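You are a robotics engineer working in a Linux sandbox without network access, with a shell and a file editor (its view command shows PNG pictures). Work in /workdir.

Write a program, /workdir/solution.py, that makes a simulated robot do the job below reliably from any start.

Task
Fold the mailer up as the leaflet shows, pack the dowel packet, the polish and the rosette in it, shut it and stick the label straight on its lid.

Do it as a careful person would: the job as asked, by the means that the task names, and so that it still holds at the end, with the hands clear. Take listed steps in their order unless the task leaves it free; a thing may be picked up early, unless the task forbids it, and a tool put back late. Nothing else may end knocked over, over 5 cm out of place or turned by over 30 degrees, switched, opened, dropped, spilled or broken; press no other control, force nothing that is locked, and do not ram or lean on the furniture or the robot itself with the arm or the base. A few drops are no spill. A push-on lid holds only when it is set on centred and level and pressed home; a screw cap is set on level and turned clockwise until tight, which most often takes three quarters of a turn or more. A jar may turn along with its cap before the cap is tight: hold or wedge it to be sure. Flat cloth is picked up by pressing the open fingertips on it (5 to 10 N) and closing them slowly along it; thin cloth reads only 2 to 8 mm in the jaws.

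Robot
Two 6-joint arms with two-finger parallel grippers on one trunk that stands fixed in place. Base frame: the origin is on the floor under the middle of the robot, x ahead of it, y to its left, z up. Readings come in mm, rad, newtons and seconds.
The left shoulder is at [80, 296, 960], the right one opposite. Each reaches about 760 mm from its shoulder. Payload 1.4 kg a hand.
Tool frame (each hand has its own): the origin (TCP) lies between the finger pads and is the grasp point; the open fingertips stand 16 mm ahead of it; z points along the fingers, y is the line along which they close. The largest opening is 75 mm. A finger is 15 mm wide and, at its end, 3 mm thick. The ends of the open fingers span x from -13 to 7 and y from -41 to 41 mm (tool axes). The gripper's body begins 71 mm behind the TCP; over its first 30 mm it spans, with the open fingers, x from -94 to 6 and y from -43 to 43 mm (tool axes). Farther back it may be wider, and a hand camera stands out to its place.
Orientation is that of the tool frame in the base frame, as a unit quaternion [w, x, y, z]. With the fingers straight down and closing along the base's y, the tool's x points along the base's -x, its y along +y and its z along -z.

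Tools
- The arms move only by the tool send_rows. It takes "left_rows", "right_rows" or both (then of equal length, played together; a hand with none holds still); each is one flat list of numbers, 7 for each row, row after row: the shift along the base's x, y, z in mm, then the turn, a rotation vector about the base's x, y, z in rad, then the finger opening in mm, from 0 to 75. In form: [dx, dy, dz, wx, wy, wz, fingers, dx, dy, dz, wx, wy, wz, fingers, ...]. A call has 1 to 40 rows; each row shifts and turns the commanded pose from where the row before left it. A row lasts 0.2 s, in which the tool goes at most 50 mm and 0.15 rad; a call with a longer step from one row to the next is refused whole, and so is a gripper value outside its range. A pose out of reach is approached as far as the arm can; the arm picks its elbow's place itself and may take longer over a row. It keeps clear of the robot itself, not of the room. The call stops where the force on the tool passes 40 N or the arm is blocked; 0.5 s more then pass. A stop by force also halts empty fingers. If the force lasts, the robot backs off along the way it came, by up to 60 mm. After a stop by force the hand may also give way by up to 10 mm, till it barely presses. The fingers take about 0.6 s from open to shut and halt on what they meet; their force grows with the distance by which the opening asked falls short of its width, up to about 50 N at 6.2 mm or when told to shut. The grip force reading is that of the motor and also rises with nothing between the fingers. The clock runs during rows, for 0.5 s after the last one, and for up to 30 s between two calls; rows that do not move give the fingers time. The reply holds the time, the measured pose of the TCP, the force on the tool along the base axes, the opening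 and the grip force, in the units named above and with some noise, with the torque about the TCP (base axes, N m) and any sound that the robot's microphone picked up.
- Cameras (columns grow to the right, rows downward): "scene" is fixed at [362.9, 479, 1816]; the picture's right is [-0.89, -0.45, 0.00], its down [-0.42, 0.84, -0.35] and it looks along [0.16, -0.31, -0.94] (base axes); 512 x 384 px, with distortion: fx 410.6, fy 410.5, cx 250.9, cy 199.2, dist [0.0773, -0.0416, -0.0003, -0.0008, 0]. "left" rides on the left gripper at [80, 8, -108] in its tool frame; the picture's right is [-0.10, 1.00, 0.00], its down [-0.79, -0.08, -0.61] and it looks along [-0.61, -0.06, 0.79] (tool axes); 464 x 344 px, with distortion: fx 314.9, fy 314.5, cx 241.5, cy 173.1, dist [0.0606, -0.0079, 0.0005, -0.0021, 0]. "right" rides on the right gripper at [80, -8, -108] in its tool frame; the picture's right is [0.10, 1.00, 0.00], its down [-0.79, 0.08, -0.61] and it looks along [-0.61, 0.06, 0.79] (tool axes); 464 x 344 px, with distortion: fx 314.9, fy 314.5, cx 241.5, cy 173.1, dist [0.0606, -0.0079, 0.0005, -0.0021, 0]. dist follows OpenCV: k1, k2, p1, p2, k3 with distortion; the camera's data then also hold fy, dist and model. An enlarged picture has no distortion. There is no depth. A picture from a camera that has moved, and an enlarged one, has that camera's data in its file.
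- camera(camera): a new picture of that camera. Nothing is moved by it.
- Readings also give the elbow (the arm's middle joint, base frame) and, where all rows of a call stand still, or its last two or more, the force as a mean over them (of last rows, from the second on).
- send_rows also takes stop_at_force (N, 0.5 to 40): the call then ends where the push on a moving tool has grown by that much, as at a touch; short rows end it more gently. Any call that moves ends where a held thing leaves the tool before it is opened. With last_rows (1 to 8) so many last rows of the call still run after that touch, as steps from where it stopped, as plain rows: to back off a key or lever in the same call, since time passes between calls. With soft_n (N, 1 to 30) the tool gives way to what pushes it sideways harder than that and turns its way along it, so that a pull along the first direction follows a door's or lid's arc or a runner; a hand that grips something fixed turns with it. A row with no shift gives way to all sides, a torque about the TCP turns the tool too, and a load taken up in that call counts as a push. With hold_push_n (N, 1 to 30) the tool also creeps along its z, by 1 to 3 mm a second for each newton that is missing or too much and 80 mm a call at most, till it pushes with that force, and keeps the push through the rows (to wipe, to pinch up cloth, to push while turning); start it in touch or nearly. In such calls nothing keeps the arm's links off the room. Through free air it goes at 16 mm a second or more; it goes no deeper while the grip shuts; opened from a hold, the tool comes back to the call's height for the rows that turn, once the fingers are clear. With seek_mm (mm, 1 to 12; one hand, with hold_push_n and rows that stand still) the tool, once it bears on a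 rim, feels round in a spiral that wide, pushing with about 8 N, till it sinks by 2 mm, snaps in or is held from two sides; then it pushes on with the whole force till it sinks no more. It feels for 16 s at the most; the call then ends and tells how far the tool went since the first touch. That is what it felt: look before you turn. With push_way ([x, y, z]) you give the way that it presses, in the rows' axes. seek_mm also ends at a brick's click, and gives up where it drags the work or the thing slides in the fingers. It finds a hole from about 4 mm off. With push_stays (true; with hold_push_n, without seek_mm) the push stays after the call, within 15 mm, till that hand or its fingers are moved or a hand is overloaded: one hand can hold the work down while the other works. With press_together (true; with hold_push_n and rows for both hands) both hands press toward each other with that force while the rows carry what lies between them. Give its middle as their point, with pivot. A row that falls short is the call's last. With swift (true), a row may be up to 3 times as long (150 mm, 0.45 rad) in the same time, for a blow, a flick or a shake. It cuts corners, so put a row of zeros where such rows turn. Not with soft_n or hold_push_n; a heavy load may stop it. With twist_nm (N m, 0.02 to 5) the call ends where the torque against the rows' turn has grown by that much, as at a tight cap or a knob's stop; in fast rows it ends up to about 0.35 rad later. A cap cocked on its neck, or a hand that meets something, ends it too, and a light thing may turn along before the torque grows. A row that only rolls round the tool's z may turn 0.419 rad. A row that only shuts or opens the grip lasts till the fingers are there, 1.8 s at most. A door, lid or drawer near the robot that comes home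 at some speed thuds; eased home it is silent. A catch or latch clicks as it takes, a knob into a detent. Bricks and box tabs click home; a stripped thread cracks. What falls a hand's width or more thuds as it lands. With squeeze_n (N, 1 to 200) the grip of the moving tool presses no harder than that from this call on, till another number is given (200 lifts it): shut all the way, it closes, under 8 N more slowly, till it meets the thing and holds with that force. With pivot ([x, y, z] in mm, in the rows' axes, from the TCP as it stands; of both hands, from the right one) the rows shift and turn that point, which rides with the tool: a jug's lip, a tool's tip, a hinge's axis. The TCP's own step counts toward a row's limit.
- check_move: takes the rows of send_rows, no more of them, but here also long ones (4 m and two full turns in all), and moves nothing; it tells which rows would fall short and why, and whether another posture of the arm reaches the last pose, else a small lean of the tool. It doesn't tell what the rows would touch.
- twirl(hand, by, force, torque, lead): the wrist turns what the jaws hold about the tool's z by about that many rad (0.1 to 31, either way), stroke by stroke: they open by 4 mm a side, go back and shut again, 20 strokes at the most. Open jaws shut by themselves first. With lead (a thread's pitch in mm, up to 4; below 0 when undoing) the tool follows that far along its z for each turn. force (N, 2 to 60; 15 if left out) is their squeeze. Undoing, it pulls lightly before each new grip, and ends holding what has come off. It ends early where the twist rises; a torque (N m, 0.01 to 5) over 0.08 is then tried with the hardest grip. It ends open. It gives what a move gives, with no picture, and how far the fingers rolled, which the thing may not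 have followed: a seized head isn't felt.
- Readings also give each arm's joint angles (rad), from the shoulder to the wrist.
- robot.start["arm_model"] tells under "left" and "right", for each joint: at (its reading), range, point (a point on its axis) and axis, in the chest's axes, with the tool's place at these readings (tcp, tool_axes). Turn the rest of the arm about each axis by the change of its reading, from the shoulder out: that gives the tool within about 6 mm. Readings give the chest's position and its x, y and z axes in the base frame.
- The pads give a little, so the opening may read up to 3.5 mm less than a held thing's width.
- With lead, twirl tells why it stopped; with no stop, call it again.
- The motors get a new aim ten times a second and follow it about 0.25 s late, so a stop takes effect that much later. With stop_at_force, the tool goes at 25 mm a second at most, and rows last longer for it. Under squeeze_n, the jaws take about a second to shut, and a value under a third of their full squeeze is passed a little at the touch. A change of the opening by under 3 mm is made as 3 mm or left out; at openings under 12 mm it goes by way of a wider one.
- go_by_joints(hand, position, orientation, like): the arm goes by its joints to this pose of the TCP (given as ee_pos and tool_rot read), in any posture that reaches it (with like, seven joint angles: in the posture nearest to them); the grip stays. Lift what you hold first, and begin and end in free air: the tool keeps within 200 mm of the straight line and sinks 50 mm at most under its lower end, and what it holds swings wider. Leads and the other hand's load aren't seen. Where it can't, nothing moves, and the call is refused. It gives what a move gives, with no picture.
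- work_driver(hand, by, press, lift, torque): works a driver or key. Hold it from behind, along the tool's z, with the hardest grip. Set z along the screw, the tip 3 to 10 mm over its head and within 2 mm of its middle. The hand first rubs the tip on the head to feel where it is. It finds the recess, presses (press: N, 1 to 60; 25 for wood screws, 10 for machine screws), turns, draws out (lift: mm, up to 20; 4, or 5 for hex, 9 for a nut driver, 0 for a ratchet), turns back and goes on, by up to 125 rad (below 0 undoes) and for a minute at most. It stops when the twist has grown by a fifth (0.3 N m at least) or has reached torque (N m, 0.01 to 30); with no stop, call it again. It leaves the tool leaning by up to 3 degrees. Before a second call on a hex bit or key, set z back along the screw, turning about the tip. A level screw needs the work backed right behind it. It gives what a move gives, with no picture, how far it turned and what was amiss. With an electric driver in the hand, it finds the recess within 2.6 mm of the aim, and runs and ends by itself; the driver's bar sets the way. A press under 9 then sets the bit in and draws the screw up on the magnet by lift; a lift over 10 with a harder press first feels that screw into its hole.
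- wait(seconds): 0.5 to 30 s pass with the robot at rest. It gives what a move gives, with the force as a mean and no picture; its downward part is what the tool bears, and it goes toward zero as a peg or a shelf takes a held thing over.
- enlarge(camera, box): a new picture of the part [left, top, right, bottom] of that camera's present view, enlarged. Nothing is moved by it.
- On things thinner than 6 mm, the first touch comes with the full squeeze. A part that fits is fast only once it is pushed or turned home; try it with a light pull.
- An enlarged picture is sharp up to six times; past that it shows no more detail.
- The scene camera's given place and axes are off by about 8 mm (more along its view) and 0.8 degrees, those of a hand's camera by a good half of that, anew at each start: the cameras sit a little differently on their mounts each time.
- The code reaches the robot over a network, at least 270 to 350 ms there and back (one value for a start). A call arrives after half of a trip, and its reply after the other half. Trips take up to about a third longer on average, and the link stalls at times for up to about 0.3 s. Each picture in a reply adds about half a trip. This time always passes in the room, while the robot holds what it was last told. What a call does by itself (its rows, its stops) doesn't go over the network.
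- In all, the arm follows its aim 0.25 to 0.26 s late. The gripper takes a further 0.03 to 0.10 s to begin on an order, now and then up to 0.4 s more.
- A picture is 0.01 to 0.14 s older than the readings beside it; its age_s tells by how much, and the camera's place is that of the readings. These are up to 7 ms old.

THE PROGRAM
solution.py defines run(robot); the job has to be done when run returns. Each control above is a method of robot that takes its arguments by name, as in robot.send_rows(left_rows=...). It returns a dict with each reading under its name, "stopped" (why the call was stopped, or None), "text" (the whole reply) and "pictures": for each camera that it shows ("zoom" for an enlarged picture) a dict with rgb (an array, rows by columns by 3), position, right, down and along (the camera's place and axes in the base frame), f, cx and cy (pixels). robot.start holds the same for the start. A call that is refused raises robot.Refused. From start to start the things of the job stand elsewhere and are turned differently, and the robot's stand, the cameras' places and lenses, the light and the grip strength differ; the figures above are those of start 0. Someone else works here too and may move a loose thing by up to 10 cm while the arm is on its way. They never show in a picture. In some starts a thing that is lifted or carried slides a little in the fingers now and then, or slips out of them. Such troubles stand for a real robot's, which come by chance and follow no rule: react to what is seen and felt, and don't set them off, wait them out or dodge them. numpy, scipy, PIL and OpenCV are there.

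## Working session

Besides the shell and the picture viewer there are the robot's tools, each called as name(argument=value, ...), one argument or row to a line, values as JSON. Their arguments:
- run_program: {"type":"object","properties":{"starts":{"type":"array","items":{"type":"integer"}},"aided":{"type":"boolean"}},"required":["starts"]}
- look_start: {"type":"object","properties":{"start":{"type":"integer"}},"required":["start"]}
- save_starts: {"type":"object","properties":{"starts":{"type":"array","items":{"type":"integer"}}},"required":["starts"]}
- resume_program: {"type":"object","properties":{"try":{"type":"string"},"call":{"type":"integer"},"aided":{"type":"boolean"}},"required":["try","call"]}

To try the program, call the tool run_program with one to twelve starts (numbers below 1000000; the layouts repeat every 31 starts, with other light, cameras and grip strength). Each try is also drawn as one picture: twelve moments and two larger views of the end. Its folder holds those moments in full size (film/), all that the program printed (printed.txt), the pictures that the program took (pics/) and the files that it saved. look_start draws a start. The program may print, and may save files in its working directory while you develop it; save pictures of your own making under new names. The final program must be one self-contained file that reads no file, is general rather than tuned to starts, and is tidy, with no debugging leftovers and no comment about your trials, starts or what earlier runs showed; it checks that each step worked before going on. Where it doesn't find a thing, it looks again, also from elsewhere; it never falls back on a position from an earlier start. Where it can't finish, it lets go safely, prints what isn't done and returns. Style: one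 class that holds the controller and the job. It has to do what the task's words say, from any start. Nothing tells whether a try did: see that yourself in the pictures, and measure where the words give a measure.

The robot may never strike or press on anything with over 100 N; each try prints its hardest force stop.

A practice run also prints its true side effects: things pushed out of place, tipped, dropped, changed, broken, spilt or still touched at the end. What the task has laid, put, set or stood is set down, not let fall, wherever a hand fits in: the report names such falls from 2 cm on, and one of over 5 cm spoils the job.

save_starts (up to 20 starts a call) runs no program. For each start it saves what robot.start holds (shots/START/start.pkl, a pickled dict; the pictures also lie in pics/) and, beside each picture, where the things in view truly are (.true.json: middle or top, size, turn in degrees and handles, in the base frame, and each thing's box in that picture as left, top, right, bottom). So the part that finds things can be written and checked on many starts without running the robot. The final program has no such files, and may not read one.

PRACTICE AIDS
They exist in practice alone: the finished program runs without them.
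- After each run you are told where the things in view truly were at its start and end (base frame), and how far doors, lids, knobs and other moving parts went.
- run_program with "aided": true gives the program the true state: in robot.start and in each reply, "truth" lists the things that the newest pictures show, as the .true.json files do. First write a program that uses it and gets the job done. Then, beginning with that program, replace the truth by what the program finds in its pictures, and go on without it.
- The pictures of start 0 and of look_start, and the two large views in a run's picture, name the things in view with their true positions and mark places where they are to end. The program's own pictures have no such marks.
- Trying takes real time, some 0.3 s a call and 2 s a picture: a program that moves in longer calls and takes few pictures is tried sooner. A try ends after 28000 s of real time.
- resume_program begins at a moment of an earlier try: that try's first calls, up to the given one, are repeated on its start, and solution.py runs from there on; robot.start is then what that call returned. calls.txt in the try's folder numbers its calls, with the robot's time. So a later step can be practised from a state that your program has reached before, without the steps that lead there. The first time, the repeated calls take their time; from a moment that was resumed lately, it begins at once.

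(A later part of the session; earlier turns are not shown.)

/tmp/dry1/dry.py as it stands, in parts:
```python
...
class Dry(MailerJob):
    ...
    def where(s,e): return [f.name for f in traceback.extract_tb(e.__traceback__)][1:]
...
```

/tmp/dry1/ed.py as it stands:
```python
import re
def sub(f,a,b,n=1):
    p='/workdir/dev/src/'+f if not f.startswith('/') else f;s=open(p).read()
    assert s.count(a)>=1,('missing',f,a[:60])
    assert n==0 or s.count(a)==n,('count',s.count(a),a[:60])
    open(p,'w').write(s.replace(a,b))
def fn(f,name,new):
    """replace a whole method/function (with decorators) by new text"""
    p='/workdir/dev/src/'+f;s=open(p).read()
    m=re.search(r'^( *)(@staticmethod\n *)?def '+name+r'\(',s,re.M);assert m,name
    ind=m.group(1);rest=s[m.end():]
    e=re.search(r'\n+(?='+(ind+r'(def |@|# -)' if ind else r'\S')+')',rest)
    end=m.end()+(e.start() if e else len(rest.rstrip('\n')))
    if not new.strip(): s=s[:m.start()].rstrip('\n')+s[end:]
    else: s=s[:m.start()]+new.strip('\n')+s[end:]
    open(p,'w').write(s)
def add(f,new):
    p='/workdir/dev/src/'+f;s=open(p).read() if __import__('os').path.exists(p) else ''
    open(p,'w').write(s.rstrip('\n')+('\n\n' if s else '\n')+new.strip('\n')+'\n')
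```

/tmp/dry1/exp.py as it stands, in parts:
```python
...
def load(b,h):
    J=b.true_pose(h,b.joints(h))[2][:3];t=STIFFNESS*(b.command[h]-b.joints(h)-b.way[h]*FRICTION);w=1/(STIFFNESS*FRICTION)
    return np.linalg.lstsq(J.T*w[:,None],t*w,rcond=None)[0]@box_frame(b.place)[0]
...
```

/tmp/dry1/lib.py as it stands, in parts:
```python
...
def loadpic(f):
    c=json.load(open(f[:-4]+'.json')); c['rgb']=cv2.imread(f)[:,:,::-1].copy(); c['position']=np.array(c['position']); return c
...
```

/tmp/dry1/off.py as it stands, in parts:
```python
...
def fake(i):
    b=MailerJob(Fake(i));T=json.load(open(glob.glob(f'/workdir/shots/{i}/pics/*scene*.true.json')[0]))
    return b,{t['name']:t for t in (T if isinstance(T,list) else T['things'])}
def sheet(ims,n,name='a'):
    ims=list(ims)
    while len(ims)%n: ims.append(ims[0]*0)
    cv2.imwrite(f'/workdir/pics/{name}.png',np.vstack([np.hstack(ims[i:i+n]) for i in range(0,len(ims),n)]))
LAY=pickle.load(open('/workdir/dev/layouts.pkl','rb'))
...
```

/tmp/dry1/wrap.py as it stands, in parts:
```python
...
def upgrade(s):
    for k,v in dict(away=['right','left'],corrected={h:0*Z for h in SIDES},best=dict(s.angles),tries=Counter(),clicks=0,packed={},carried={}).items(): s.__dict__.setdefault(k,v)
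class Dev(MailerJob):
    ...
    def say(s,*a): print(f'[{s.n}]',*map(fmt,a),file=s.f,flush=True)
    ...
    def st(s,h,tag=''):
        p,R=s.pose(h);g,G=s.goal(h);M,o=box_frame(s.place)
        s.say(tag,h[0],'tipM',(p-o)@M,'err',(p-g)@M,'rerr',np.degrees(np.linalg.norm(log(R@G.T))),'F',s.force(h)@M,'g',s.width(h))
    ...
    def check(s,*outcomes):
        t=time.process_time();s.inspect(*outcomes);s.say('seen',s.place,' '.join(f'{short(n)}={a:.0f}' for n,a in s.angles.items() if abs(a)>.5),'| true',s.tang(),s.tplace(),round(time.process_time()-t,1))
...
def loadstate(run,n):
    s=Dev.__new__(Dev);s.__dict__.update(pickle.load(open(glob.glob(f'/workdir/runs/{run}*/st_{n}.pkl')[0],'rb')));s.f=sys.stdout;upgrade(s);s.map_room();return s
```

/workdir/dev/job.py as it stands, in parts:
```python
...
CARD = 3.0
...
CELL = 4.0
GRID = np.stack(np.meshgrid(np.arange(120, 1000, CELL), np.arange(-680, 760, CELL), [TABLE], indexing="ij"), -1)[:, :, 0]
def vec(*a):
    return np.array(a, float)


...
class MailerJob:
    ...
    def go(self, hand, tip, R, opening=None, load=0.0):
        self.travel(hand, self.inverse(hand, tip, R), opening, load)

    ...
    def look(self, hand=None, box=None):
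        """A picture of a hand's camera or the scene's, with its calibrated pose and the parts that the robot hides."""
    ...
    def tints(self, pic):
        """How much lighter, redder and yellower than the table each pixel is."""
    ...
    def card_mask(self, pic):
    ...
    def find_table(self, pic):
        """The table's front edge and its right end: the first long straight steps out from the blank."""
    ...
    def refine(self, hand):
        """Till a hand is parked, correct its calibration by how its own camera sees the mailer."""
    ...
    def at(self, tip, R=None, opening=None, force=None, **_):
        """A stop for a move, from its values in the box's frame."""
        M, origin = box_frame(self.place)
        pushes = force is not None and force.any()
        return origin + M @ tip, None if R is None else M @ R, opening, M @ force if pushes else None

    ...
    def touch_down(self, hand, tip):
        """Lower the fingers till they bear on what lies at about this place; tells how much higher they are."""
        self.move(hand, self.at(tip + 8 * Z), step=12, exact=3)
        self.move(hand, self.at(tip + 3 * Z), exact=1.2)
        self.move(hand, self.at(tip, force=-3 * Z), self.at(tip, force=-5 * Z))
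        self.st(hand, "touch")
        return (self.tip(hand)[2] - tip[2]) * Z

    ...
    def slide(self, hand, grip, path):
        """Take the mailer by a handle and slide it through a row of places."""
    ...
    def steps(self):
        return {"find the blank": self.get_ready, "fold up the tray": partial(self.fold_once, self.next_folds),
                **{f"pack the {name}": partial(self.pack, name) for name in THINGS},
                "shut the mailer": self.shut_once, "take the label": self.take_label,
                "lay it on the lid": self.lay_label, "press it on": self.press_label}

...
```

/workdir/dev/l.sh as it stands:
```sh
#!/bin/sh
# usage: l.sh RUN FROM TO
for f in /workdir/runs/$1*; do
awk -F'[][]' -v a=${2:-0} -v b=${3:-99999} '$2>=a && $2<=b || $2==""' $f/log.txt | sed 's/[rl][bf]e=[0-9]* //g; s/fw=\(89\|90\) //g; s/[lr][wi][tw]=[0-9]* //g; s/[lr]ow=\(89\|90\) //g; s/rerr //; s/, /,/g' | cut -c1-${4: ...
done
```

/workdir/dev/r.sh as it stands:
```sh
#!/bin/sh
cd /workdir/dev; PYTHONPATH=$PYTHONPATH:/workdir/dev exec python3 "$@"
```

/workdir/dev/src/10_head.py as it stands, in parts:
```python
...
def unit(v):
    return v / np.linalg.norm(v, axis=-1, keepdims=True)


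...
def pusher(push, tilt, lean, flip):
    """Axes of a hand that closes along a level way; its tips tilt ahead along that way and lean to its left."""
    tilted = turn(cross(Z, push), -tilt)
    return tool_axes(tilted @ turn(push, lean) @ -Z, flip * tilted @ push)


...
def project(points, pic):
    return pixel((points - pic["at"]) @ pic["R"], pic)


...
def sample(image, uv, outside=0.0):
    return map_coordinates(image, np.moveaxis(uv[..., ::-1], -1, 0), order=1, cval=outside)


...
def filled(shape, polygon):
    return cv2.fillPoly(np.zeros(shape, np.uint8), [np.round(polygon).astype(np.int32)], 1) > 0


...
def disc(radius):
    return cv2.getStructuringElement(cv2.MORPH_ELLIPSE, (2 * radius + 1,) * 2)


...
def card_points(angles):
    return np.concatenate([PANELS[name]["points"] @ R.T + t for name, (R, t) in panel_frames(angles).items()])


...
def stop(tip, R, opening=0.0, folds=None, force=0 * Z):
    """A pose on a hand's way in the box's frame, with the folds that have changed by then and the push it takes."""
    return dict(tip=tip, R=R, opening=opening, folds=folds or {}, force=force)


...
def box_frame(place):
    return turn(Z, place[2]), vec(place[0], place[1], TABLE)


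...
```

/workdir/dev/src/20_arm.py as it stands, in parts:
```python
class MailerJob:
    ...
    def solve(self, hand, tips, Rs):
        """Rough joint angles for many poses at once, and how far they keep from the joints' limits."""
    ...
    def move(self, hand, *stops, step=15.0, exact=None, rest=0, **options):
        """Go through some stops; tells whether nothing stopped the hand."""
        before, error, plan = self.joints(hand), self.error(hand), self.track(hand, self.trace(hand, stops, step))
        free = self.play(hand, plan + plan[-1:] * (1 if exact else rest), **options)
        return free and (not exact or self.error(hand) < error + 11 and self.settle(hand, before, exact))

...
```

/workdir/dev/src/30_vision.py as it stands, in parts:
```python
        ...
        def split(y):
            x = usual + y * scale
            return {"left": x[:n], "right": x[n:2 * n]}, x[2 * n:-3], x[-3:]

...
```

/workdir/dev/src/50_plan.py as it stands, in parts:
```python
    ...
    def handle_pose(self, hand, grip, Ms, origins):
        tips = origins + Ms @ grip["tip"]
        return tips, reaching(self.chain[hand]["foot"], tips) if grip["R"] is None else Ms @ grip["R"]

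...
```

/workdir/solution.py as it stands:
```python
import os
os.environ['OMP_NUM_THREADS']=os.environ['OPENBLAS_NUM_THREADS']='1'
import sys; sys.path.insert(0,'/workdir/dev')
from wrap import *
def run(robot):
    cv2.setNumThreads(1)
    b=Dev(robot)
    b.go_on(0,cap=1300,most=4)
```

```bash
cd /workdir/dev; cat > /tmp/a.py <<'E'
from off import *
ims=[]
for i in range(31):
    b,T=fake(i);b.note=lambda *a:None
    pic=b.look();b.place=LAY[i]['place'].copy();b.find_table(pic)
    M,o=box_frame(b.place);fx=(card_points(b.angles)@M.T+o)[:,0].min()
    notch=(o+M@vec(0,-105,0))[0]
    print(i,round(b.edge),round(LAY[i]['edge']),round(b.end),'card from',round(fx),'notch',round(notch),b.place.round().tolist(),[k for k in T if 'table' in k or 'bench' in k or 'counter' in k], end=' | ' if i%2==0 else '\n')
    if i in (6,7,10,12,16,17):
        im=pic['rgb'][:,:,::-1].copy()
        for y in range(-600,700,25): cv2.circle(im,tuple(int(v) for v in project(vec(b.edge,y,TABLE),pic)),1,(0,0,255),-1)
        for x in range(int(b.edge),900,25): cv2.circle(im,tuple(int(v) for v in project(vec(x,b.end,TABLE),pic)),1,(255,0,0),-1)
        ims.append(im)
sheet(ims,3)
E
./r.sh /tmp/a.py
```

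```text
0 354 351 -322 card from 336 notch 337 [442.0, 272.0, -89.0] [] | 1 250 240 -338 card from 235 notch 290 [379.0, 299.0, -122.0] []
2 314 296 -474 card from 249 notch 504 [449.0, 173.0, 31.0] [] | 3 234 247 -310 card from 372 notch 415 [510.0, 268.0, -115.0] []
4 234 251 -486 card from 242 notch 254 [358.0, 164.0, -81.0] [] | 5 242 234 -306 card from 175 notch 431 [376.0, 270.0, 148.0] []
6 346 346 -374 card from 352 notch 379 [479.0, 314.0, -74.0] [] | 7 294 292 -454 card from 270 notch 273 [378.0, 279.0, -87.0] []
8 302 298 -446 card from 252 notch 449 [457.0, 168.0, -176.0] [] | 9 318 349 -438 card from 366 notch 398 [497.0, 270.0, -110.0] []
10 410 190 -198 card from 196 notch 389 [402.0, 280.0, -7.0] [] | 11 194 185 -554 card from 311 notch 382 [466.0, 89.0, -127.0] []
12 182 280 -362 card from 290 notch 345 [434.0, 270.0, -122.0] [] | 13 358 349 -386 card from 335 notch 367 [466.0, 158.0, -70.0] []
14 362 345 -358 card from 344 notch 361 [464.0, 343.0, -102.0] [] | 15 302 299 -394 card from 234 notch 480 [434.0, 345.0, 154.0] []
16 218 196 -494 card from 272 notch 372 [445.0, 209.0, -136.0] [] | 17 374 399 -674 card from 411 notch 416 [521.0, 286.0, -86.0] []
18 306 291 -506 card from 332 notch 346 [450.0, 153.0, -80.0] [] | 19 298 295 -494 card from 339 notch 355 [458.0, 162.0, -101.0] []
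20 250 244 -558 card from 324 notch 352 [452.0, 93.0, -108.0] [] | 21 330 344 -450 card from 367 notch 397 [497.0, 197.0, -72.0] []
22 294 301 -474 card from 301 notch 543 [505.0, 170.0, 159.0] [] | 23 258 242 -378 card from 289 notch 312 [414.0, 219.0, -105.0] []
24 402 394 -414 card from 374 notch 375 [480.0, 202.0, -91.0] [] | 25 262 262 -670 card from 233 notch 585 [488.0, 314.0, 68.0] []
26 282 294 -494 card from 287 notch 385 [459.0, 131.0, -45.0] [] | 27 254 240 -362 card from 273 notch 282 [386.0, 337.0, -83.0] []
28 298 292 -350 card from 280 notch 291 [395.0, 268.0, -82.0] [] | 29 250 243 -430 card from 291 notch 313 [415.0, 227.0, -104.0] []
30 282 297 -434 card from 355 notch 358 [463.0, 231.0, -93.0] [] | 
```

View /workdir/pics/a.png

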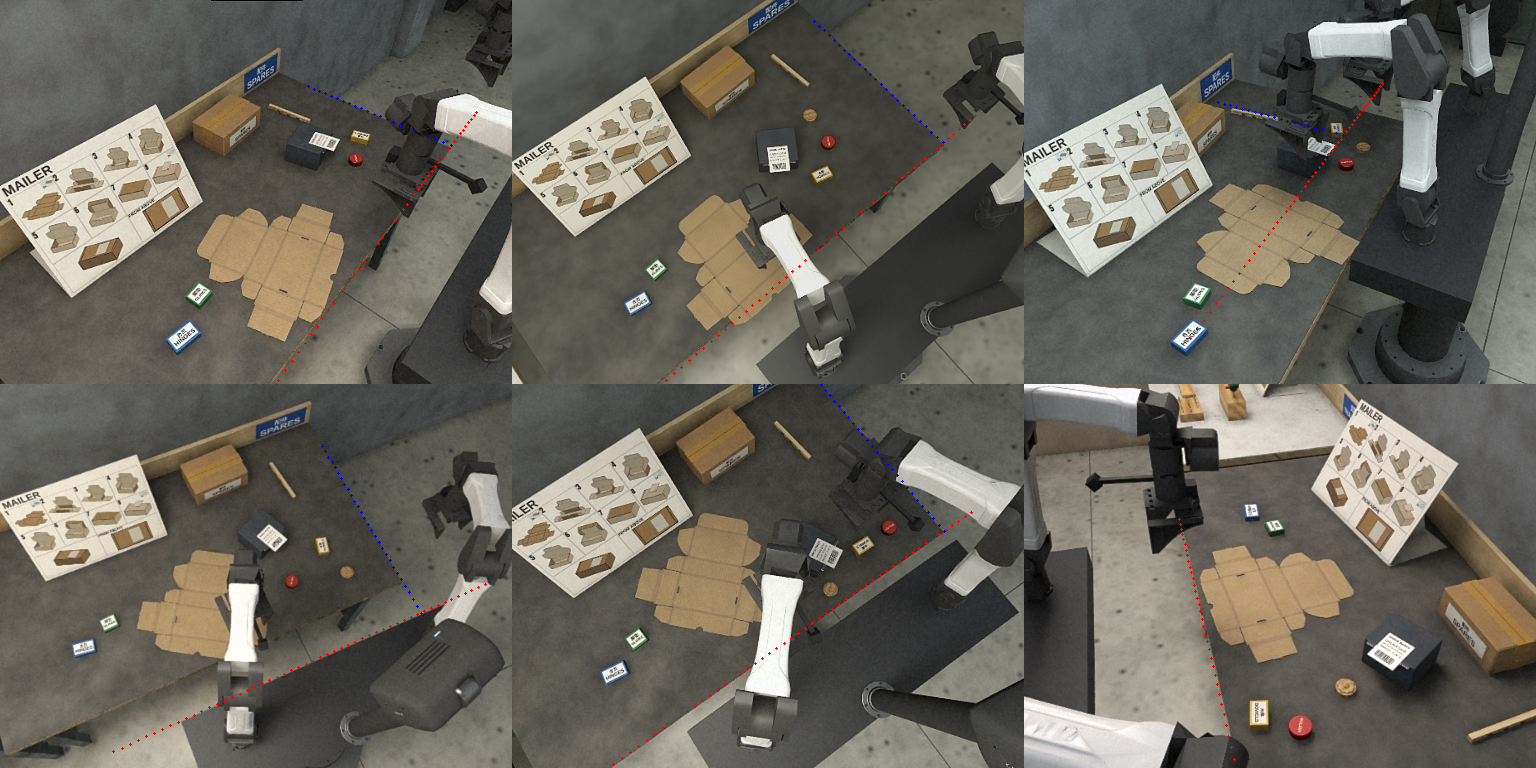

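```bash
cd /workdir/dev; cat > /tmp/a.py <<'E'
from off import *
ims=[]
for i in range(31):
    b,T=fake(i);b.note=lambda *a:None
    pic=b.look();b.place=LAY[i]['place'].copy()
    light, red, yellow = b.tints(pic)
    plain = (np.hypot(red, yellow) < 0.2) & (pic["hidden"] == 0) & (cv2.dilate(b.card_mask(pic).astype(np.uint8),disc(3)) == 0)
    view = sample(np.where(plain, light, np.nan), project(GRID, pic), np.nan)
    rows=view[:,110:320];steps=np.ma.masked_invalid(rows[:-3]-rows[3:])
    M, origin = box_frame(b.place)
    row=int(((origin + M @ BALANCE - GRID[0, 0])[0] / CELL))
    cnt=(np.abs(steps.filled(0))>0.1).sum(1)[:row];n=steps.count(1)[:row]
    pk=[j for j in range(row) if cnt[j]>12 and cnt[j]>=cnt[max(j-5,0):j+6].max()]
    print(i,round(LAY[i]['edge']),[(int(120+4*(j+1.5)),int(cnt[j]),int(n[j])) for j in pk])
E
./r.sh /tmp/a.py
```

```text
0 351 [(142, 117, 117), (238, 36, 134), (278, 14, 107), (358, 75, 79)]
1 240 [(182, 126, 159), (222, 70, 163), (246, 103, 153)]
2 296 [(178, 103, 155), (218, 25, 147), (314, 91, 94)]
3 247 [(150, 119, 156), (234, 162, 162), (478, 20, 105), (554, 15, 96)]
4 251 [(134, 93, 93), (174, 33, 104), (178, 33, 105), (234, 78, 78)]
5 234 [(166, 27, 44), (246, 23, 23)]
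6 346 [(166, 149, 160), (222, 38, 162), (322, 76, 137), (346, 68, 115)]
7 292 [(166, 119, 133), (294, 91, 126)]
8 298 [(170, 80, 85), (222, 18, 99), (302, 138, 139)]
9 349 [(130, 109, 138), (174, 43, 142), (230, 41, 157), (246, 41, 160), (318, 153, 153), (322, 153, 153)]
10 190 [(126, 26, 133), (198, 107, 107), (410, 51, 90)]
11 185 [(162, 71, 76), (198, 85, 90), (462, 16, 91)]
12 280 [(186, 128, 159), (242, 66, 152), (266, 66, 154), (302, 89, 155)]
13 349 [(178, 135, 203), (182, 135, 204), (214, 47, 209), (330, 63, 161), (358, 98, 124), (430, 15, 101), (434, 15, 101), (438, 15, 102)]
14 345 [(174, 160, 171), (214, 41, 191), (262, 35, 169), (358, 74, 76), (470, 24, 89)]
15 299 [(158, 98, 100), (194, 40, 111), (302, 25, 25), (306, 25, 25)]
16 196 [(178, 89, 125), (182, 89, 125), (218, 139, 139), (338, 26, 110), (390, 21, 91), (422, 18, 76), (474, 16, 73)]
17 399 [(130, 131, 131), (278, 23, 151), (374, 156, 156), (378, 156, 156), (458, 13, 74)]
18 291 [(178, 81, 81), (202, 15, 93), (306, 125, 128), (462, 31, 96), (470, 31, 96)]
19 295 [(166, 93, 93), (298, 132, 141), (478, 15, 91), (510, 19, 76)]
20 244 [(158, 43, 43), (162, 43, 43), (250, 80, 85), (430, 13, 90), (470, 13, 73)]
21 344 [(134, 93, 93), (210, 23, 130), (338, 153, 153)]
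22 301 [(130, 76, 76), (134, 76, 76), (190, 20, 76), (226, 15, 85), (286, 93, 93)]
23 242 [(170, 110, 147), (258, 152, 153)]
24 394 [(166, 115, 117), (402, 98, 106)]
25 262 [(130, 27, 155), (178, 129, 170), (218, 37, 143), (222, 37, 140), (262, 122, 122)]
26 294 [(150, 88, 88), (282, 120, 129), (458, 15, 98)]
27 240 [(170, 114, 158), (222, 23, 160), (254, 138, 138)]
28 292 [(170, 161, 171), (198, 26, 176), (254, 49, 154), (294, 83, 94)]
29 243 [(166, 101, 154), (218, 40, 157), (254, 145, 145)]
30 297 [(150, 100, 162), (186, 46, 161), (286, 155, 158)]
```

```bash
cd /workdir/dev; grep -n "self.end" src/*.py; cat > /tmp/e.py <<'E'
from ed import *
fn('40_find.py','find_table','''    def find_table(self, pic):
        """The table's front edge and its right end: the first long straight steps out from the blank."""
        light, red, yellow = self.tints(pic)
        plain = (np.hypot(red, yellow) < 0.2) & (pic["hidden"] == 0) & (cv2.dilate(self.card_mask(pic), disc(3)) == 0)
        view = sample(np.where(plain, light, np.nan), project(GRID, pic), np.nan)

        def first_step(rows, start):
            steps = np.abs(rows[:-3] - rows[3:])[:start]
            shares = (steps > 0.1).sum(1) / np.maximum(np.isfinite(steps).sum(1), 30)
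            found = np.flatnonzero(shares > 0.46)
            low = max(found[-1] - 4, 0) if len(found) else 0
            return low + np.argmax(np.nansum(np.minimum(steps[low:low + 6], 0.5), 1)) + 1.5

        M, origin = box_frame(self.place)
        row, column = (((card_points(self.angles) @ M.T + origin).min(0) - GRID[0, 0])[:2] / CELL).astype(int)
        front = first_step(view[:, 110:320], row + 24)
        end = first_step(view[int(front) + 5:int(front) + 130].T, column - 30)
        self.edge, self.end = GRID[0, 0, :2] + CELL * vec(front, end)
''')
E
./r.sh /tmp/e.py; grep -n "def card_mask" -A8 src/30_vision.py; sh build.sh; cat > /tmp/a.py <<'E'
from off import *
for i in range(31):
    b,T=fake(i);b.note=lambda *a:None
    pic=b.look();b.place=LAY[i]['place'].copy();b.find_table(pic)
    print(i,round(b.edge),round(LAY[i]['edge']),round(b.end),end=' | ')
print()
for n in (0,1,2,3,5,6,8,9,11,13,14):
    d=f'/workdir/runs/091_start{n}';st=sorted(int(f.split('_')[-1][:-4]) for f in glob.glob(d+'/st_*.pkl'))[0]
    b=loadstate(f'091_start{n}/',st) if 0 else None
    b=Dev.__new__(Dev);b.__dict__.update(pickle.load(open(f'{d}/st_{st}.pkl','rb')));b.f=sys.stdout;upgrade(b)
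    f=[f for f in sorted(glob.glob(d+'/p*s.png')) if int(f[-9:-5])<=st and cv2.imread(f).shape[:2]==(384,512)]
    old=b.edge,b.end
    for g in f[::-1]:
        pic=loadpic(g)
        if pic['f']<520: break
    b.find_table(pic);print(n,st,g[-10:],old,b.edge,b.end,round(LAY[n]['edge']))
E
./r.sh /tmp/a.py
```

```text
src/20_arm.py:15:        self.edge, self.end, self.clutter, self.things = 0.0, -1000.0, np.zeros((0, 3)), {}
src/40_find.py:60:        self.edge, self.end = GRID[0, 0, :2] + CELL * vec(front, end)
src/40_find.py:115:            if not (self.edge < middle[0] < 850 and middle[1] > self.end and coloured.sum() > 0.3 * inside.sum()):
src/40_find.py:137:        view = (sample(mask, project(GRID, pic)) > 0) & (GRID[..., 0] > self.edge + 12) & (GRID[..., 1] > self.end + 12)
0 354 351 -322 | 1 250 240 -338 | 2 314 296 -474 | 3 234 247 -310 | 4 234 251 -486 | 5 246 234 -158 | 6 346 346 -374 | 7 294 292 -458 | 8 302 298 -234 | 9 318 349 -438 | 10 198 190 -374 | 11 198 185 -554 | 12 298 280 -362 | 13 358 349 -386 | 14 362 345 -358 | 15 302 299 -394 | 16 218 196 -494 | 17 374 399 -674 | 18 306 291 -506 | 19 298 295 -494 | 20 250 244 -558 | 21 330 344 -450 | 22 290 301 -474 | 23 258 242 -378 | 24 398 394 -414 | 25 266 262 -674 | 26 282 294 -494 | 27 254 240 -362 | 28 298 292 -350 | 29 250 243 -430 | 30 282 297 -434 | 
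0 56 p0055s.png (np.float64(346.0), np.float64(-330.0)) 346.0 -330.0 351
1 54 p0003s.png (np.float64(258.0), np.float64(-346.0)) 250.0 -338.0 240
2 55 p0003s.png (np.float64(290.0), np.float64(-482.0)) 314.0 -474.0 296
3 56 p0055s.png (np.float64(258.0), np.float64(-342.0)) 258.0 -342.0 247
5 55 p0054s.png (np.float64(234.0), np.float64(-486.0)) 234.0 -486.0 234
6 55 p0054s.png (np.float64(346.0), np.float64(-386.0)) 346.0 -386.0 346
8 53 p0052s.png (np.float64(286.0), np.float64(-494.0)) 286.0 -494.0 298
9 57 p0056s.png (np.float64(358.0), np.float64(-450.0)) 354.0 -450.0 349
11 53 p0052s.png (np.float64(198.0), np.float64(-542.0)) 202.0 -542.0 185
13 54 p0053s.png (np.float64(350.0), np.float64(-658.0)) 350.0 -382.0 349
14 110 p0109s.png (np.float64(346.0), np.float64(-334.0)) 346.0 -334.0 345
```

```bash
cd /workdir/runs; grep -l -i "drag" */*.txt 2>/dev/null | head; grep -i -B1 -A3 "drag" $(grep -l -i "drag" */log.txt 2>/dev/null | head -3) | cut -c1-190 | head -40; grep -h "^\[[0-9]*\] target" 0[6-9]*/log.txt | cut -c1-150 | head -30
```

```text
[961] target [415.9, 87.1, -73.0] ('right', 5, array([415.91729603,  87.06360683, -72.98915022]))
[761] target [463.7, 129.5, 245.9] ('right', 6, array([ 463.67954699,  129.4798529 , -114.14851022]))
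[84] target centre [446.6, 82.4, 743.0] 44.7
[916] target [553.9, 92.1, -111.5] ('right', 4, array([ 553.85812534,   92.12437918, -111.52456384]))
[936] target [536.0, 74.8, -104.7] ('right', 3, array([ 535.97843961,   74.83652787, -104.70536523]))
[946] target [425.4, 99.9, -110.5] ('left', 3, array([ 425.36231753,   99.93321434, -110.52005021]))
[1009] target [422.6, 110.1, -101.9] ('left', 3, array([ 422.60081907,  110.128743  , -101.88493899]))
[1057] target [332.8, -35.7, 99.9] ('left', 7, array([ 512.7548809 ,   99.27788134, -170.13397823]))
[1063] target [422.7, -125.6, -80.1] ('left', 19, array([ 422.69889682, -125.6076548 ,  -80.13226456]))
[1070] target [392.6, 9.4, -102.7] ('left', 10, array([ 392.55514429,    9.43317774, -102.68842237]))
[1077] target [317.6, -95.6, 107.3] ('left', 7, array([ 482.56814129,   54.41131806, -170.17514411]))
[929] target [407.3, -46.2, -80.1] ('left', 13, array([407.30395516, -46.24731539, -80.13772964]))
[940] target [407.3, -46.2, -80.1] ('left', 12, array([399.91983768, -44.68078806, -77.67649373]))
[951] target [407.3, -46.2, -80.1] ('left', 11, array([413.43769532, -45.26146625, -83.15629991]))
[964] target [407.3, -46.2, -80.1] ('left', 10, array([413.90660306, -46.84604774, -79.07266518]))
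[929] target [391.9, 103.8, -102.6] ('left', 5, array([ 391.93624525,  103.8100751 , -102.55701479]))
[1150] target [384.0, 103.8, -98.7] None
[57] target [406.9, 261.2, 180.8] ('left', 17, array([ 406.92228062,  261.23380623, -179.1526727 ]))
[55] target [451.9, 203.7, 5.8] ('left', 18, array([451.90470555, 203.73843648,   5.81609602]))
[54] target [405.6, 84.3, 15.7] ('left', 16, array([420.6424842 ,  54.34606877, -21.82292654]))
[73] target [405.6, 84.3, 15.7] ('right', 18, array([414.36180382,  84.8868063 ,  19.12673023]))
[96] target [405.6, 84.3, 15.7] ('left', 8, array([408.18671856,  88.85942095,  16.04619867]))
[229] target [511.9, 36.9, 369.7] ('left', 8, array([511.87665872,  36.93513193,   9.70959616]))
[308] target [338.6, 185.0, 91.5] ('right', 14, array([338.61345761, 184.9961069 ,  91.5168065 ]))
[55] target [470.8, 189.0, 34.8] ('left', 9, array([440.79782618, 173.96698988, -10.22543091]))
[73] target [470.8, 189.0, 34.8] ('left', 7, array([473.66204564, 188.68271868,  33.50199048]))
[111] target [509.6, 283.0, 32.7] ('left', 16, array([464.5901055 , 298.02664672,  10.15739023]))
[127] target [509.6, 283.0, 32.7] ('left', 10, array([465.55930277, 303.37749272,  10.25960089]))
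[145] target [509.6, 283.0, 32.7] ('left', 9, array([453.82307395, 297.22463657,  11.1018995 ]))
[160] target [509.6, 283.0, 32.7] ('left', 8, array([451.67912344, 281.88208413,   4.65325487]))
```

```bash
cd /workdir/runs; grep -l -i "drag" */* 2>/dev/null | head -20; ls 091_start1 | grep -v -E "^p[0-9]|^st_" ; for f in $(grep -l -i "drag" */solution.py 2>/dev/null | head -4); do d=$(dirname $f); echo == $d; grep -n -i -A6 "drag" $f | head -20 | cut -c1-170; done
```

```text
010_start20/h4.pic
012_start20/h05.pic
012_start20/k1b.pic
016_start20/k0b.pic
016_start20/n.pic
069_start20/film.png
070_start20/p0065s.pic
075_start20/p0925s.png
084_start20/p1154s.png
calls.txt
film
film.png
log.txt
pics
printed.txt
solution.py
```

```bash
cd /workdir/runs; grep -n -i -E "drag|press.*slide|slid" 00*/printed.txt 01*/printed.txt 02*/printed.txt 03*/printed.txt 04*/printed.txt 05*/printed.txt 2>/dev/null | head -20 | cut -c1-200;  grep -n -i -E "slid" 0[0-6]*/log.txt 2>/dev/null | awk -F: '{print $1}' | uniq -c | head -20; ls /workdir/dev | head -100 | tr '\n' ' '
```

```text
      1 036_start20/log.txt
      1 037_start20/log.txt
      2 044_start20/log.txt
      2 049_start20/log.txt
      6 051_start20/log.txt
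      7 052_start20/log.txt
      2 063_start20/log.txt
      2 069_start20/log.txt
__pycache__ base.py bgdry.sh build.sh cal1.py cal2.py cal3.py cal4.py dev.py dry.py drystates ed.py exp.py exp2.py exp3.py f.sh g.sh job.py l.sh lag.py latch.py layouts.pkl lib.py mon.sh mont.py off.py planar r.sh rect.py src tip.py vis.py vis2.py wrap.py 
```

```bash
cd /workdir/runs; for d in 0[0-6]*; do if grep -q -i -E "pull|shift|nudge|drag|towed" $d/solution.py 2>/dev/null; then echo $d $(grep -i -o -h -E "(pull|nudge|drag|towed)[a-z_]*" $d/solution.py | sort -u | tr '\n' ' '); fi; done | head -30; grep -n -i -E "def .*(drag|slide|pull|spin|rot)" /workdir/dev/{base,dev,exp,exp2,exp3,lib}.py; grep -h -B3 -A4 -i slid 036*/log.txt 037*/log.txt 044*/log.txt | cut -c1-170 | head -50
```

```text
052_start20 nudge
/workdir/dev/exp.py:5:def slide_to(b,target):
/workdir/dev/lib.py:3:def q2R(q): return Rot.from_quat([q[1],q[2],q[3],q[0]]).as_matrix()
/workdir/dev/lib.py:6:def rv(v): return Rot.from_rotvec(np.asarray(v,float)).as_matrix()
/workdir/dev/lib.py:7:def lg(R): return Rot.from_matrix(R).as_rotvec()
/workdir/dev/lib.py:78:    def rot(s,h): return q2R(s.r[h+'_tool_rot'])
[50] left [[-0.0, -1.0, 0.1], [-1.0, 0.0, -0.1], [0.1, -0.1, -1.0]] [[451.5, 90.1, -108.3], [436.5, 105.1, -108.3], [421.5, 120.1, -108.3], [406.5, 120.1, -108.3], [391.5
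[50] MARK  t 136.3
[63] spread l tipM [-0.4, -102.9, 2.2] err [-0.4, 1.1, 1.5] rerr 0.4 F [0.9, -0.3, -0.5] g 17.7
[64] slid l tipM [-0.9, -102.3, 3.1] err [-0.9, 1.7, 2.4] rerr 0.7 F [-1.1, 1.4, 0.0] g 17.7
[66] peek  | in ([459.0, 94.0, 743.0], -108.0)
[75] judge 94.3 105 0 0
[75] seen [455.1, 92.4, -109.4]  | true  (([459.0, 94.0, 743.0], -108.0), ([456.0, 95.0, 742.0], -108.0)) 31.0
[75] MARK  t 240.4
--
[50] best [436.5, 45.1, 11.7] 700.9 9.9
[50] right [[0.0, -1.0, 0.0], [-1.0, 0.0, -0.1], [0.1, 0.0, -1.0]] [436.5, 45.1, 11.7] True
[58] spread r tipM [-3.3, -104.6, 0.1] err [-3.3, -0.6, -1.2] rerr 0.7 F [3.1, -0.8, 4.6] g 13.3
[59] slid r tipM [-13.6, -96.7, 0.5] err [-13.6, 7.3, -0.7] rerr 2.5 F [-6.1, 1.4, 4.7] g 17.7
[61] peek  | in ([473.0, 71.0, 743.0], -23.0)
[63] judge 1.7 289 0 0
[70] judge 95.3 278 0 0
[70] seen [471.7, 65.0, -24.2]  | true  (([473.0, 71.0, 743.0], -23.0), ([472.0, 68.0, 742.0], -23.0)) 26.9
--
    if not plan: plan=b.relocate([w]);b.mark()
                      ~~~~~~~~~~^^^^^
  File "/workdir/dev/job.py", line 1599, in relocate
    raise Failure("the mailer could not be slid to where the hands reach it")
job.Failure: the mailer could not be slid to where the hands reach it
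```

```bash
cd /workdir/dev; cat > /tmp/e.py <<'E'
from ed import *
sub('40_find.py','''        row, column = (((card_points(self.angles) @ M.T + origin).min(0) - GRID[0, 0])[:2] / CELL).astype(int)
        front = first_step(view[:, 110:320], row + 24)
        end = first_step(view[int(front) + 5:int(front) + 130].T, column - 30)
''','''        nearest = (card_points(self.angles) @ M[0]).min() + origin[0]
        front = first_step(view[:, 110:320], int((nearest + 96 - GRID[0, 0, 0]) / CELL))
        end = first_step(view[int(front) + 5:int(front) + 130].T, 100)
''',1)
E
./r.sh /tmp/e.py; sh build.sh; cat /workdir/solution.py; cat > /workdir/solution.py <<'E'
import os
for k in ('OMP_NUM_THREADS','OPENBLAS_NUM_THREADS'): os.environ[k]='1'
import sys;sys.path.insert(0,'/workdir/dev')
from wrap import *
def run(robot):
    b=Dev(robot,('091_start3',56));b.tries.clear();b.now=robot.start;b.peeking=0
    h='left'
    def trial(cmd,press,lean,flip,moves):
        b.say('TRIAL',cmd,press,lean,flip)
        grip=stop(vec(0,-104,0),pusher(X,0,lean,flip),cmd)
        pose=lambda p:b.handle_pose(h,grip,*box_frame(p))
        tip,R=pose(b.place);b.go(h,tip-45*R[:,2],R,0);b.refine(h)
        grip['tip']=grip['tip']+b.touch_down(h,grip['tip'])
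        b.move(h,b.at(grip['tip'],None,cmd,-press*Z),step=4,rest=3);b.st(h,'spread')
        for d in moves:
            stops=[]
            for i in range(4):
                p=b.place+vec(*d)/4;ahead=unit(pose(p)[0]-pose(b.place)[0]+1e-6)
                stops.append((*pose(p),cmd,0.3*press*ahead-press*Z));b.place=p
            b.move(h,*stops,step=10);b.st(h,'slid')
        tip,R=b.pose(h);b.place=b.place+(tip-pose(b.place)[0])*[1,1,0]
        b.move(h,(tip,None,0),rest=1);b.move(h,(tip-35*R[:,2],))
        b.say('expected',b.place);b.check()
    try:
        A=[(-30,0,25),(-20,-20,25)];B=[(20,20,-25),(30,0,-25)]
        for lean,flip in ((-2,1),(-2,-1),(-12,1),(-12,-1)):
            M,o=box_frame(b.place);b.say(lean,flip,[round(float(b.solve(h,*b.handle_pose(h,stop(vec(0,-104,0),pusher(X,0,lean,flip)),*box_frame(b.place+d)))[1]),2) for d in (0,vec(-50,-20,50))])
        flip=max((1,-1),key=lambda f:min(b.solve(h,*b.handle_pose(h,stop(vec(0,-104,0),pusher(X,0,-6,f)),*box_frame(b.place+d)))[1] for d in (0,vec(-50,-20,50))))
        trial(15.5,3,-6,flip,A);trial(14.5,3,-6,flip,B);trial(16.5,3,-6,flip,A);trial(18,3,-6,flip,B);trial(15.5,1.5,-6,flip,A)
        b.say('PRESS DRAG')
        for d,F in (((-45,15,0),6),((45,-15,0),3),((0,-40,0),10)):
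            b.slide(h,stop(vec(0,-75,CARD+3),None),np.array([b.place+vec(*d)*u for u in (0,.33,.66,1)]));b.say('expected',b.place);b.check()
    except Exception: b.say(traceback.format_exc())
E
ls /workdir/runs/091_start3/st_*; tail -3 /workdir/runs/091_start3/calls.txt; sed -n 55,58p /workdir/runs/091_start3/calls.txt | cut -c1-200
```

```text
import os
os.environ['OMP_NUM_THREADS']=os.environ['OPENBLAS_NUM_THREADS']='1'
import sys; sys.path.insert(0,'/workdir/dev')
from wrap import *
def run(robot):
    cv2.setNumThreads(1)
    b=Dev(robot)
    b.go_on(0,cap=1300,most=4)
/workdir/runs/091_start3/st_158.pkl
/workdir/runs/091_start3/st_179.pkl
/workdir/runs/091_start3/st_197.pkl
/workdir/runs/091_start3/st_214.pkl
/workdir/runs/091_start3/st_56.pkl
263 867.5 s enlarge
264 872.3 s send_rows
265 872.6 s camera
55 146.1 s camera
56 146.9 s enlarge
57 168.0 s camera
58 185.3 s send_rows
```

resume_program(
  try="091_start3",
  call=56,
  aided=true,
)

```text
start 3: the program ran to its end; ended at 403 s after 102 calls; force stops 0; side effects: none; picture: runs/092_start3/film.png
truly, at the start (base frame, mm): mailer middle [510.0, 268.0, 741.0], turned -115.0 degrees; dowel packet middle [416.0, -77.0, 750.0], turned 24.0 degrees; mailer inside top [514.0, 266.0, 743.0], turned -115.0 degrees; polish middle [312.0, -64.0, 749.0], turned 60.0 degrees; rosette middle [365.0, -210.0, 749.0], turned 78.0 degrees; label middle [520.0, 20.0, 815.0], turned -115.0 degrees; mailer right front ear middle [393.0, 199.0, 741.0], turned to -0.0 degrees (shut 90.0, open 0.0); mailer right wall top middle [446.0, 132.0, 741.0], turned to -0.0 degrees (shut 90.0, open 0.0); mailer right outer wall middle [459.0, 159.0, 741.0], turned to -0.0 degrees (shut 90.0,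 open 0.0); mailer right inner wall middle [434.0, 106.0, 741.0], turned to 0.0 degrees (shut 90.0, open 0.0); mailer front wall middle [440.0, 301.0, 741.0], turned to 0.0 degrees (shut 90.0, open 0.0); mailer right back ear middle [531.0, 134.0, 741.0], turned to 0.0 degrees (shut 90.0, open 0.0); mailer back wall middle [581.0, 235.0, 741.0], turned to -0.0 degrees (shut 90.0, open 0.0); mailer left front ear middle [489.0, 402.0, 741.0], turned to -0.0 degrees (shut 90.0, open 0.0); label feeder middle [559.0, 2.0, 777.0], turned -115.0 degrees; mailer right lid wing middle [607.0, 110.0, 741.0], turned to 0.0 degrees (shut 90.0, open 0.0)
truly, at the end (base frame, mm): mailer middle [556.0, 248.0, 742.0], turned -112.0 degrees; dowel packet middle [416.0, -77.0, 750.0], turned 24.0 degrees; mailer inside top [560.0, 247.0, 743.0], turned -112.0 degrees; polish middle [312.0, -64.0, 749.0], turned 60.0 degrees; rosette middle [365.0, -210.0, 749.0], turned 78.0 degrees; label middle [520.0, 20.0, 815.0], turned -115.0 degrees; hinge packet middle [455.0, 685.0, 749.0], turned -98.0 degrees; glide packet middle [500.0, 590.0, 750.0], turned -86.0 degrees
truly, parts that move: mailer right front ear turns from 90 (shut) to 0 (open) degrees: -0 at the start, -0 to 0.2 on the way, 0.2 at the end; mailer right wall top turns from 90 (shut) to 0 (open) degrees: -0 at the start, -0 to -0 on the way, -0 at the end; mailer right outer wall turns from 90 (shut) to 0 (open) degrees: -0 at the start, -0 to 0.1 on the way, 0 at the end; mailer right inner wall turns from 90 (shut) to 0 (open) degrees: 0 at the start, 0 to 0 on the way, 0 at the end; mailer front wall turns from 90 (shut) to 0 (open) degrees: 0 at the start, -0.2 to 0 on the way, -0 at the end; mailer right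 back ear turns from 90 (shut) to 0 (open) degrees: 0 at the start, 0 to 0 on the way, 0 at the end; mailer back wall turns from 90 (shut) to 0 (open) degrees: -0 at the start, -0 to -0 on the way, -0 at the end; mailer left front ear turns from 90 (shut) to 0 (open) degrees: -0 at the start, -0 to 0.1 on the way, 0.1 at the end
```

```bash
cd /workdir/dev; ./l.sh 092 | grep -v -E "match|refine" | cut -c1-170
```

```text
[56] -2 1 [-0.56,-0.28]
[56] -2 -1 [0.71,0.83]
[56] -12 1 [-0.61,-0.36]
[56] -12 -1 [0.44,0.62]
[56] TRIAL 15.5 3 -6 -1
[61] touch l tipM [2.4,-102.8,-0.5] err [2.4,1.2,-0.5] 0.3 F [-0.3,-0.4,8.4] g 0.0
[62] spread l tipM [-1.8,-104.5,-0.1] err [-1.8,-0.5,0.3] 0.8 F [-0.5,-1.1,5.6] g 13.6
[63] slid l tipM [1.7,-97.2,-0.8] err [1.7,6.8,-0.4] 1.3 F [-1.0,2.2,1.5] g 16.0
[64] slid l tipM [-29.3,-100.4,0.0] err [-29.3,3.6,0.5] 5.7 F [-7.3,2.9,6.3] g 15.2
[66] expected [457.6,269.9,-65.3]
[70] seen [466.6,214.1,-93.5]  | true  (([464.0,220.0,743.0],-93.0),([460.0,220.0,742.0],-93.0)) 0.3
[70] TRIAL 14.5 3 -6 -1
[76] touch l tipM [1.4,-101.0,-0.8] err [1.4,3.0,-0.9] 0.6 F [0.7,-0.3,9.0] g 0.0
[77] spread l tipM [-0.5,-103.6,0.0] err [-0.5,0.4,0.8] 0.7 F [-0.4,0.3,6.4] g 13.6
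[78] slid l tipM [7.6,-107.5,-0.8] err [7.6,-3.5,0.1] 2.0 F [3.0,-1.7,3.0] g 13.6
[79] slid l tipM [11.7,-107.9,-0.2] err [11.7,-3.9,0.6] 2.5 F [4.6,-1.0,3.5] g 13.6
[81] expected [504.9,230.2,-143.5]
[85] seen [537.4,265.4,-116.1]  | true  (([534.0,270.0,743.0],-116.0),([531.0,271.0,742.0],-116.0)) 0.3
[85] TRIAL 16.5 3 -6 -1
[90] touch l tipM [2.1,-101.7,-0.7] err [2.1,2.3,-0.7] 0.3 F [-0.7,-0.7,8.5] g 0.0
[91] spread l tipM [4.7,-102.7,-0.4] err [4.7,1.3,0.3] 0.8 F [-0.2,0.8,7.3] g 14.0
[92] slid l tipM [-7.3,-96.6,-1.1] err [-7.3,7.4,-0.4] 1.8 F [-2.7,2.4,3.6] g 16.4
[93] slid l tipM [4.7,-102.9,-0.5] err [4.7,1.1,0.2] 0.9 F [0.6,1.1,-1.0] g 16.8
[95] expected [490.2,241.6,-66.1]
[99] seen [521.1,227.8,-103.2]  | true  (([519.0,233.0,743.0],-103.0),([515.0,234.0,742.0],-103.0)) 0.3
[99] TRIAL 18 3 -6 -1
[104] touch l tipM [-0.5,-103.3,-0.6] err [-0.5,0.7,-0.6] 0.4 F [-1.4,0.8,9.3] g 0.0
[105] spread l tipM [-0.9,-106.5,-1.0] err [-0.9,-2.5,-0.4] 0.6 F [-0.2,0.7,6.5] g 14.0
[106] slid l tipM [17.1,-108.7,-0.3] err [17.1,-4.7,0.3] 3.3 F [5.0,-0.9,5.5] g 17.2
[107] slid l tipM [30.9,-118.3,1.1] err [30.9,-14.3,1.6] 7.7 F [7.0,-2.3,6.7] g 17.2
[109] expected [537.1,246.7,-153.2]
[113] seen [577.9,283.9,-122.5]  | true  (([575.0,288.0,743.0],-122.0),([571.0,290.0,742.0],-122.0)) 0.3
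[113] TRIAL 15.5 1.5 -6 -1
[120] touch l tipM [2.5,-102.2,-0.9] err [2.5,1.8,-1.0] 0.6 F [-0.9,2.2,9.8] g 0.0
[121] spread l tipM [6.0,-104.3,0.0] err [6.0,-0.3,0.9] 1.2 F [1.8,-2.9,2.6] g 14.0
[122] slid l tipM [-4.3,-100.7,-0.9] err [-4.3,3.3,0.0] 0.9 F [-1.4,1.5,0.2] g 16.0
[123] slid l tipM [-5.8,-103.6,-1.0] err [-5.8,0.4,-0.1] 0.7 F [-1.0,2.5,0.6] g 16.0
[125] expected [526.6,269.5,-72.5]
[129] seen [555.1,251.2,-109.2]  | true (([552.0,256.0,743.0],-109.0),([549.0,257.0,742.0],-109.0)) 0.3
[129] PRESS DRAG
[133] taken l tipM [2.2,-79.7,3.4] err [2.2,-4.7,-2.6] 0.7 F [0.6,1.6,5.8] g 0.0
[134] slid l tipM [2.2,-88.1,-1.2] err [2.2,-13.1,-7.2] 2.5 F [-1.0,3.4,1.7] g 0.0
[136] expected [496.9,268.4,-109.2]
[140] seen [544.5,255.3,-109.1]  | true (([542.0,260.0,743.0],-109.0),([538.0,262.0,742.0],-109.0)) 0.3
[144] taken l tipM [4.4,-79.6,2.0] err [4.4,-4.6,-4.0] 1.1 F [-0.7,0.2,7.4] g 0.0
[145] slid l tipM [0.7,-91.1,3.5] err [0.7,-16.1,-2.5] 3.2 F [0.4,-8.8,11.6] g 0.0
[147] expected [574.0,244.9,-109.1]
[149] seen [564.6,246.8,-112.3]  | true  (([562.0,252.0,743.0],-112.0),([558.0,253.0,742.0],-112.0)) 0.1
[153] taken l tipM [1.1,-78.9,2.0] err [1.1,-3.9,-4.0] 0.7 F [-1.0,-0.2,10.4] g 0.0
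[154] slid l tipM [-7.6,-82.7,3.6] err [-7.6,-7.7,-2.4] 1.8 F [-3.8,-3.4,7.6] g 0.0
[156] expected [560.4,216.8,-112.3]
[158] seen [562.7,242.4,-112.4]  | true  (([560.0,247.0,743.0],-112.0),([556.0,248.0,742.0],-112.0)) 0.1
```

```bash
cd /workdir/dev; cat mont.py; ls /workdir/runs/091_start3/p00[6-9]*l.png /workdir/runs/091_start6/p01[0-5]*.png /workdir/runs/091_start13/p0[01][069]*.png | sed 's/.*runs.//' | tr '\n' ' '; ./l.sh 091_start6 100 116 150
```

```text
import sys,cv2,numpy as np,glob,os
# mont.py run pattern cols width
d=sorted(glob.glob('/workdir/runs/*'))[-1] if sys.argv[1]=='-' else glob.glob(f'/workdir/runs/{sys.argv[1]}*')[0]
fs=[f for p in sys.argv[2].split(',') for f in sorted(glob.glob(d+'/'+p+'.png'))];n=int(sys.argv[3]);w=int(sys.argv[4])
ims=[]
for f in fs:
    i=cv2.resize(cv2.imread(f),(w,w*3//4),interpolation=cv2.INTER_AREA if w<464 else cv2.INTER_CUBIC)
    i=(255*(i/255.)**.75).astype(np.uint8)
    cv2.putText(i,os.path.basename(f)[:-4],(3,14),0,.5,(0,255,255),1);ims.append(i)
while len(ims)%n: ims.append(ims[0]*0)
cv2.imwrite('/workdir/pics/a.png',np.vstack([np.hstack(ims[i:i+n]) for i in range(0,len(ims),n)]))
print(d,len(fs))
091_start13/p0003s.png 091_start13/p0004s.png 091_start13/p0005s.png 091_start13/p0006s.png 091_start13/p0008l.png 091_start13/p0065l.png 091_start13/p0091r.png 091_start13/p0095l.png 091_start13/p0100l.png 091_start13/p0107l.png 091_start13/p0108s.png 091_start13/p0160s.png 091_start13/p0163r.png 091_start13/p0169s.png 091_start13/p0190s.png 091_start13/p0192l.png 091_start3/p0064l.png 091_start3/p0075l.png 091_start3/p0080l.png 091_start3/p0090l.png 091_start3/p0095l.png 091_start6/p0102l.png 091_start6/p0106l.png 091_start6/p0107s.png 091_start6/p0115s.png 091_start6/p0117r.png 091_start6/p0121r.png 091_start6/p0126l.png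 091_start6/p0135l.png 091_start6/p0142l.png 091_start6/p0143s.png 091_start6/p0151s.png 091_start6/p0153r.png 091_start6/p0157r.png [100] touch l tipM [-2.0,-101.3,-1.0] err [-2.0,3.7,-1.0] 0.7 F [0.4,0.8,9.7] g 0.0
[101] spread l tipM [-0.1,-100.5,-0.8] err [-0.1,4.5,0.1] 0.4 F [-1.7,-1.5,9.1] g 14.0
[103] [9] plan [0.  0.5 2.9] extra [0. 0. 0.] l tipM [-0.7,-105.8,6.5] err [-0.7,-2.3,-0.4] 0.4 F [2.4,-2.8,-2.5] g 14.8
[104] [18] plan [0.  0.9 2.8] extra [-0.   0.3  0.2] l tipM [7.1,-101.0,25.1] err [7.1,0.9,10.5] 1.7 F [2.1,-0.5,-0.5] g 17.9
[105] [18] plan [0.  0.9 2.8] extra [-0.1 -0.4 -1.5] l tipM [9.8,-99.7,28.3] err [9.8,2.2,13.7] 2.2 F [-0.6,0.1,-0.8] g 17.9
[107] peek row=0 | in ([515.0,161.0,743.0],-1.0)
[112] MARK done t 342.0
[115] match 1 78.2 522.5 ['front wall']
  File "/workdir/dev/wrap.py",line 82,in go_on
    s.persist(step);s.mark('STEP '+name)
    ~~~~~~~~~^^^^^^
  File "/workdir/dev/job.py",line 2595,in persist
    if not step():
           ~~~~^^
  File "/workdir/dev/job.py",line 2451,in fold_once
    self.begin(name)
    ~~~~~~~~~~^^^^^^
  File "/workdir/dev/wrap.py",line 88,in begin
                                          ^^^^^^^^^^^^^^^^^^^^^^^^^^^^^^^^^
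TimeoutError: tries lift the front wall
```

```bash
cd /workdir/runs; python3 - <<'E'
import cv2,numpy as np
fs=['091_start3/p0064l','091_start3/p0080l','091_start6/p0102l','091_start6/p0106l','091_start13/p0100l','091_start13/p0107l']
ims=[]
for f in fs:
    i=cv2.resize(cv2.imread(f+'.png'),(512,384));i=(255*(i/255.)**.6).astype(np.uint8);cv2.putText(i,f,(3,14),0,.5,(0,255,255),1);ims.append(i)
cv2.imwrite('/workdir/pics/a.png',np.vstack([np.hstack(ims[:3]),np.hstack(ims[3:])]))
E
```

```text
(no output)
```

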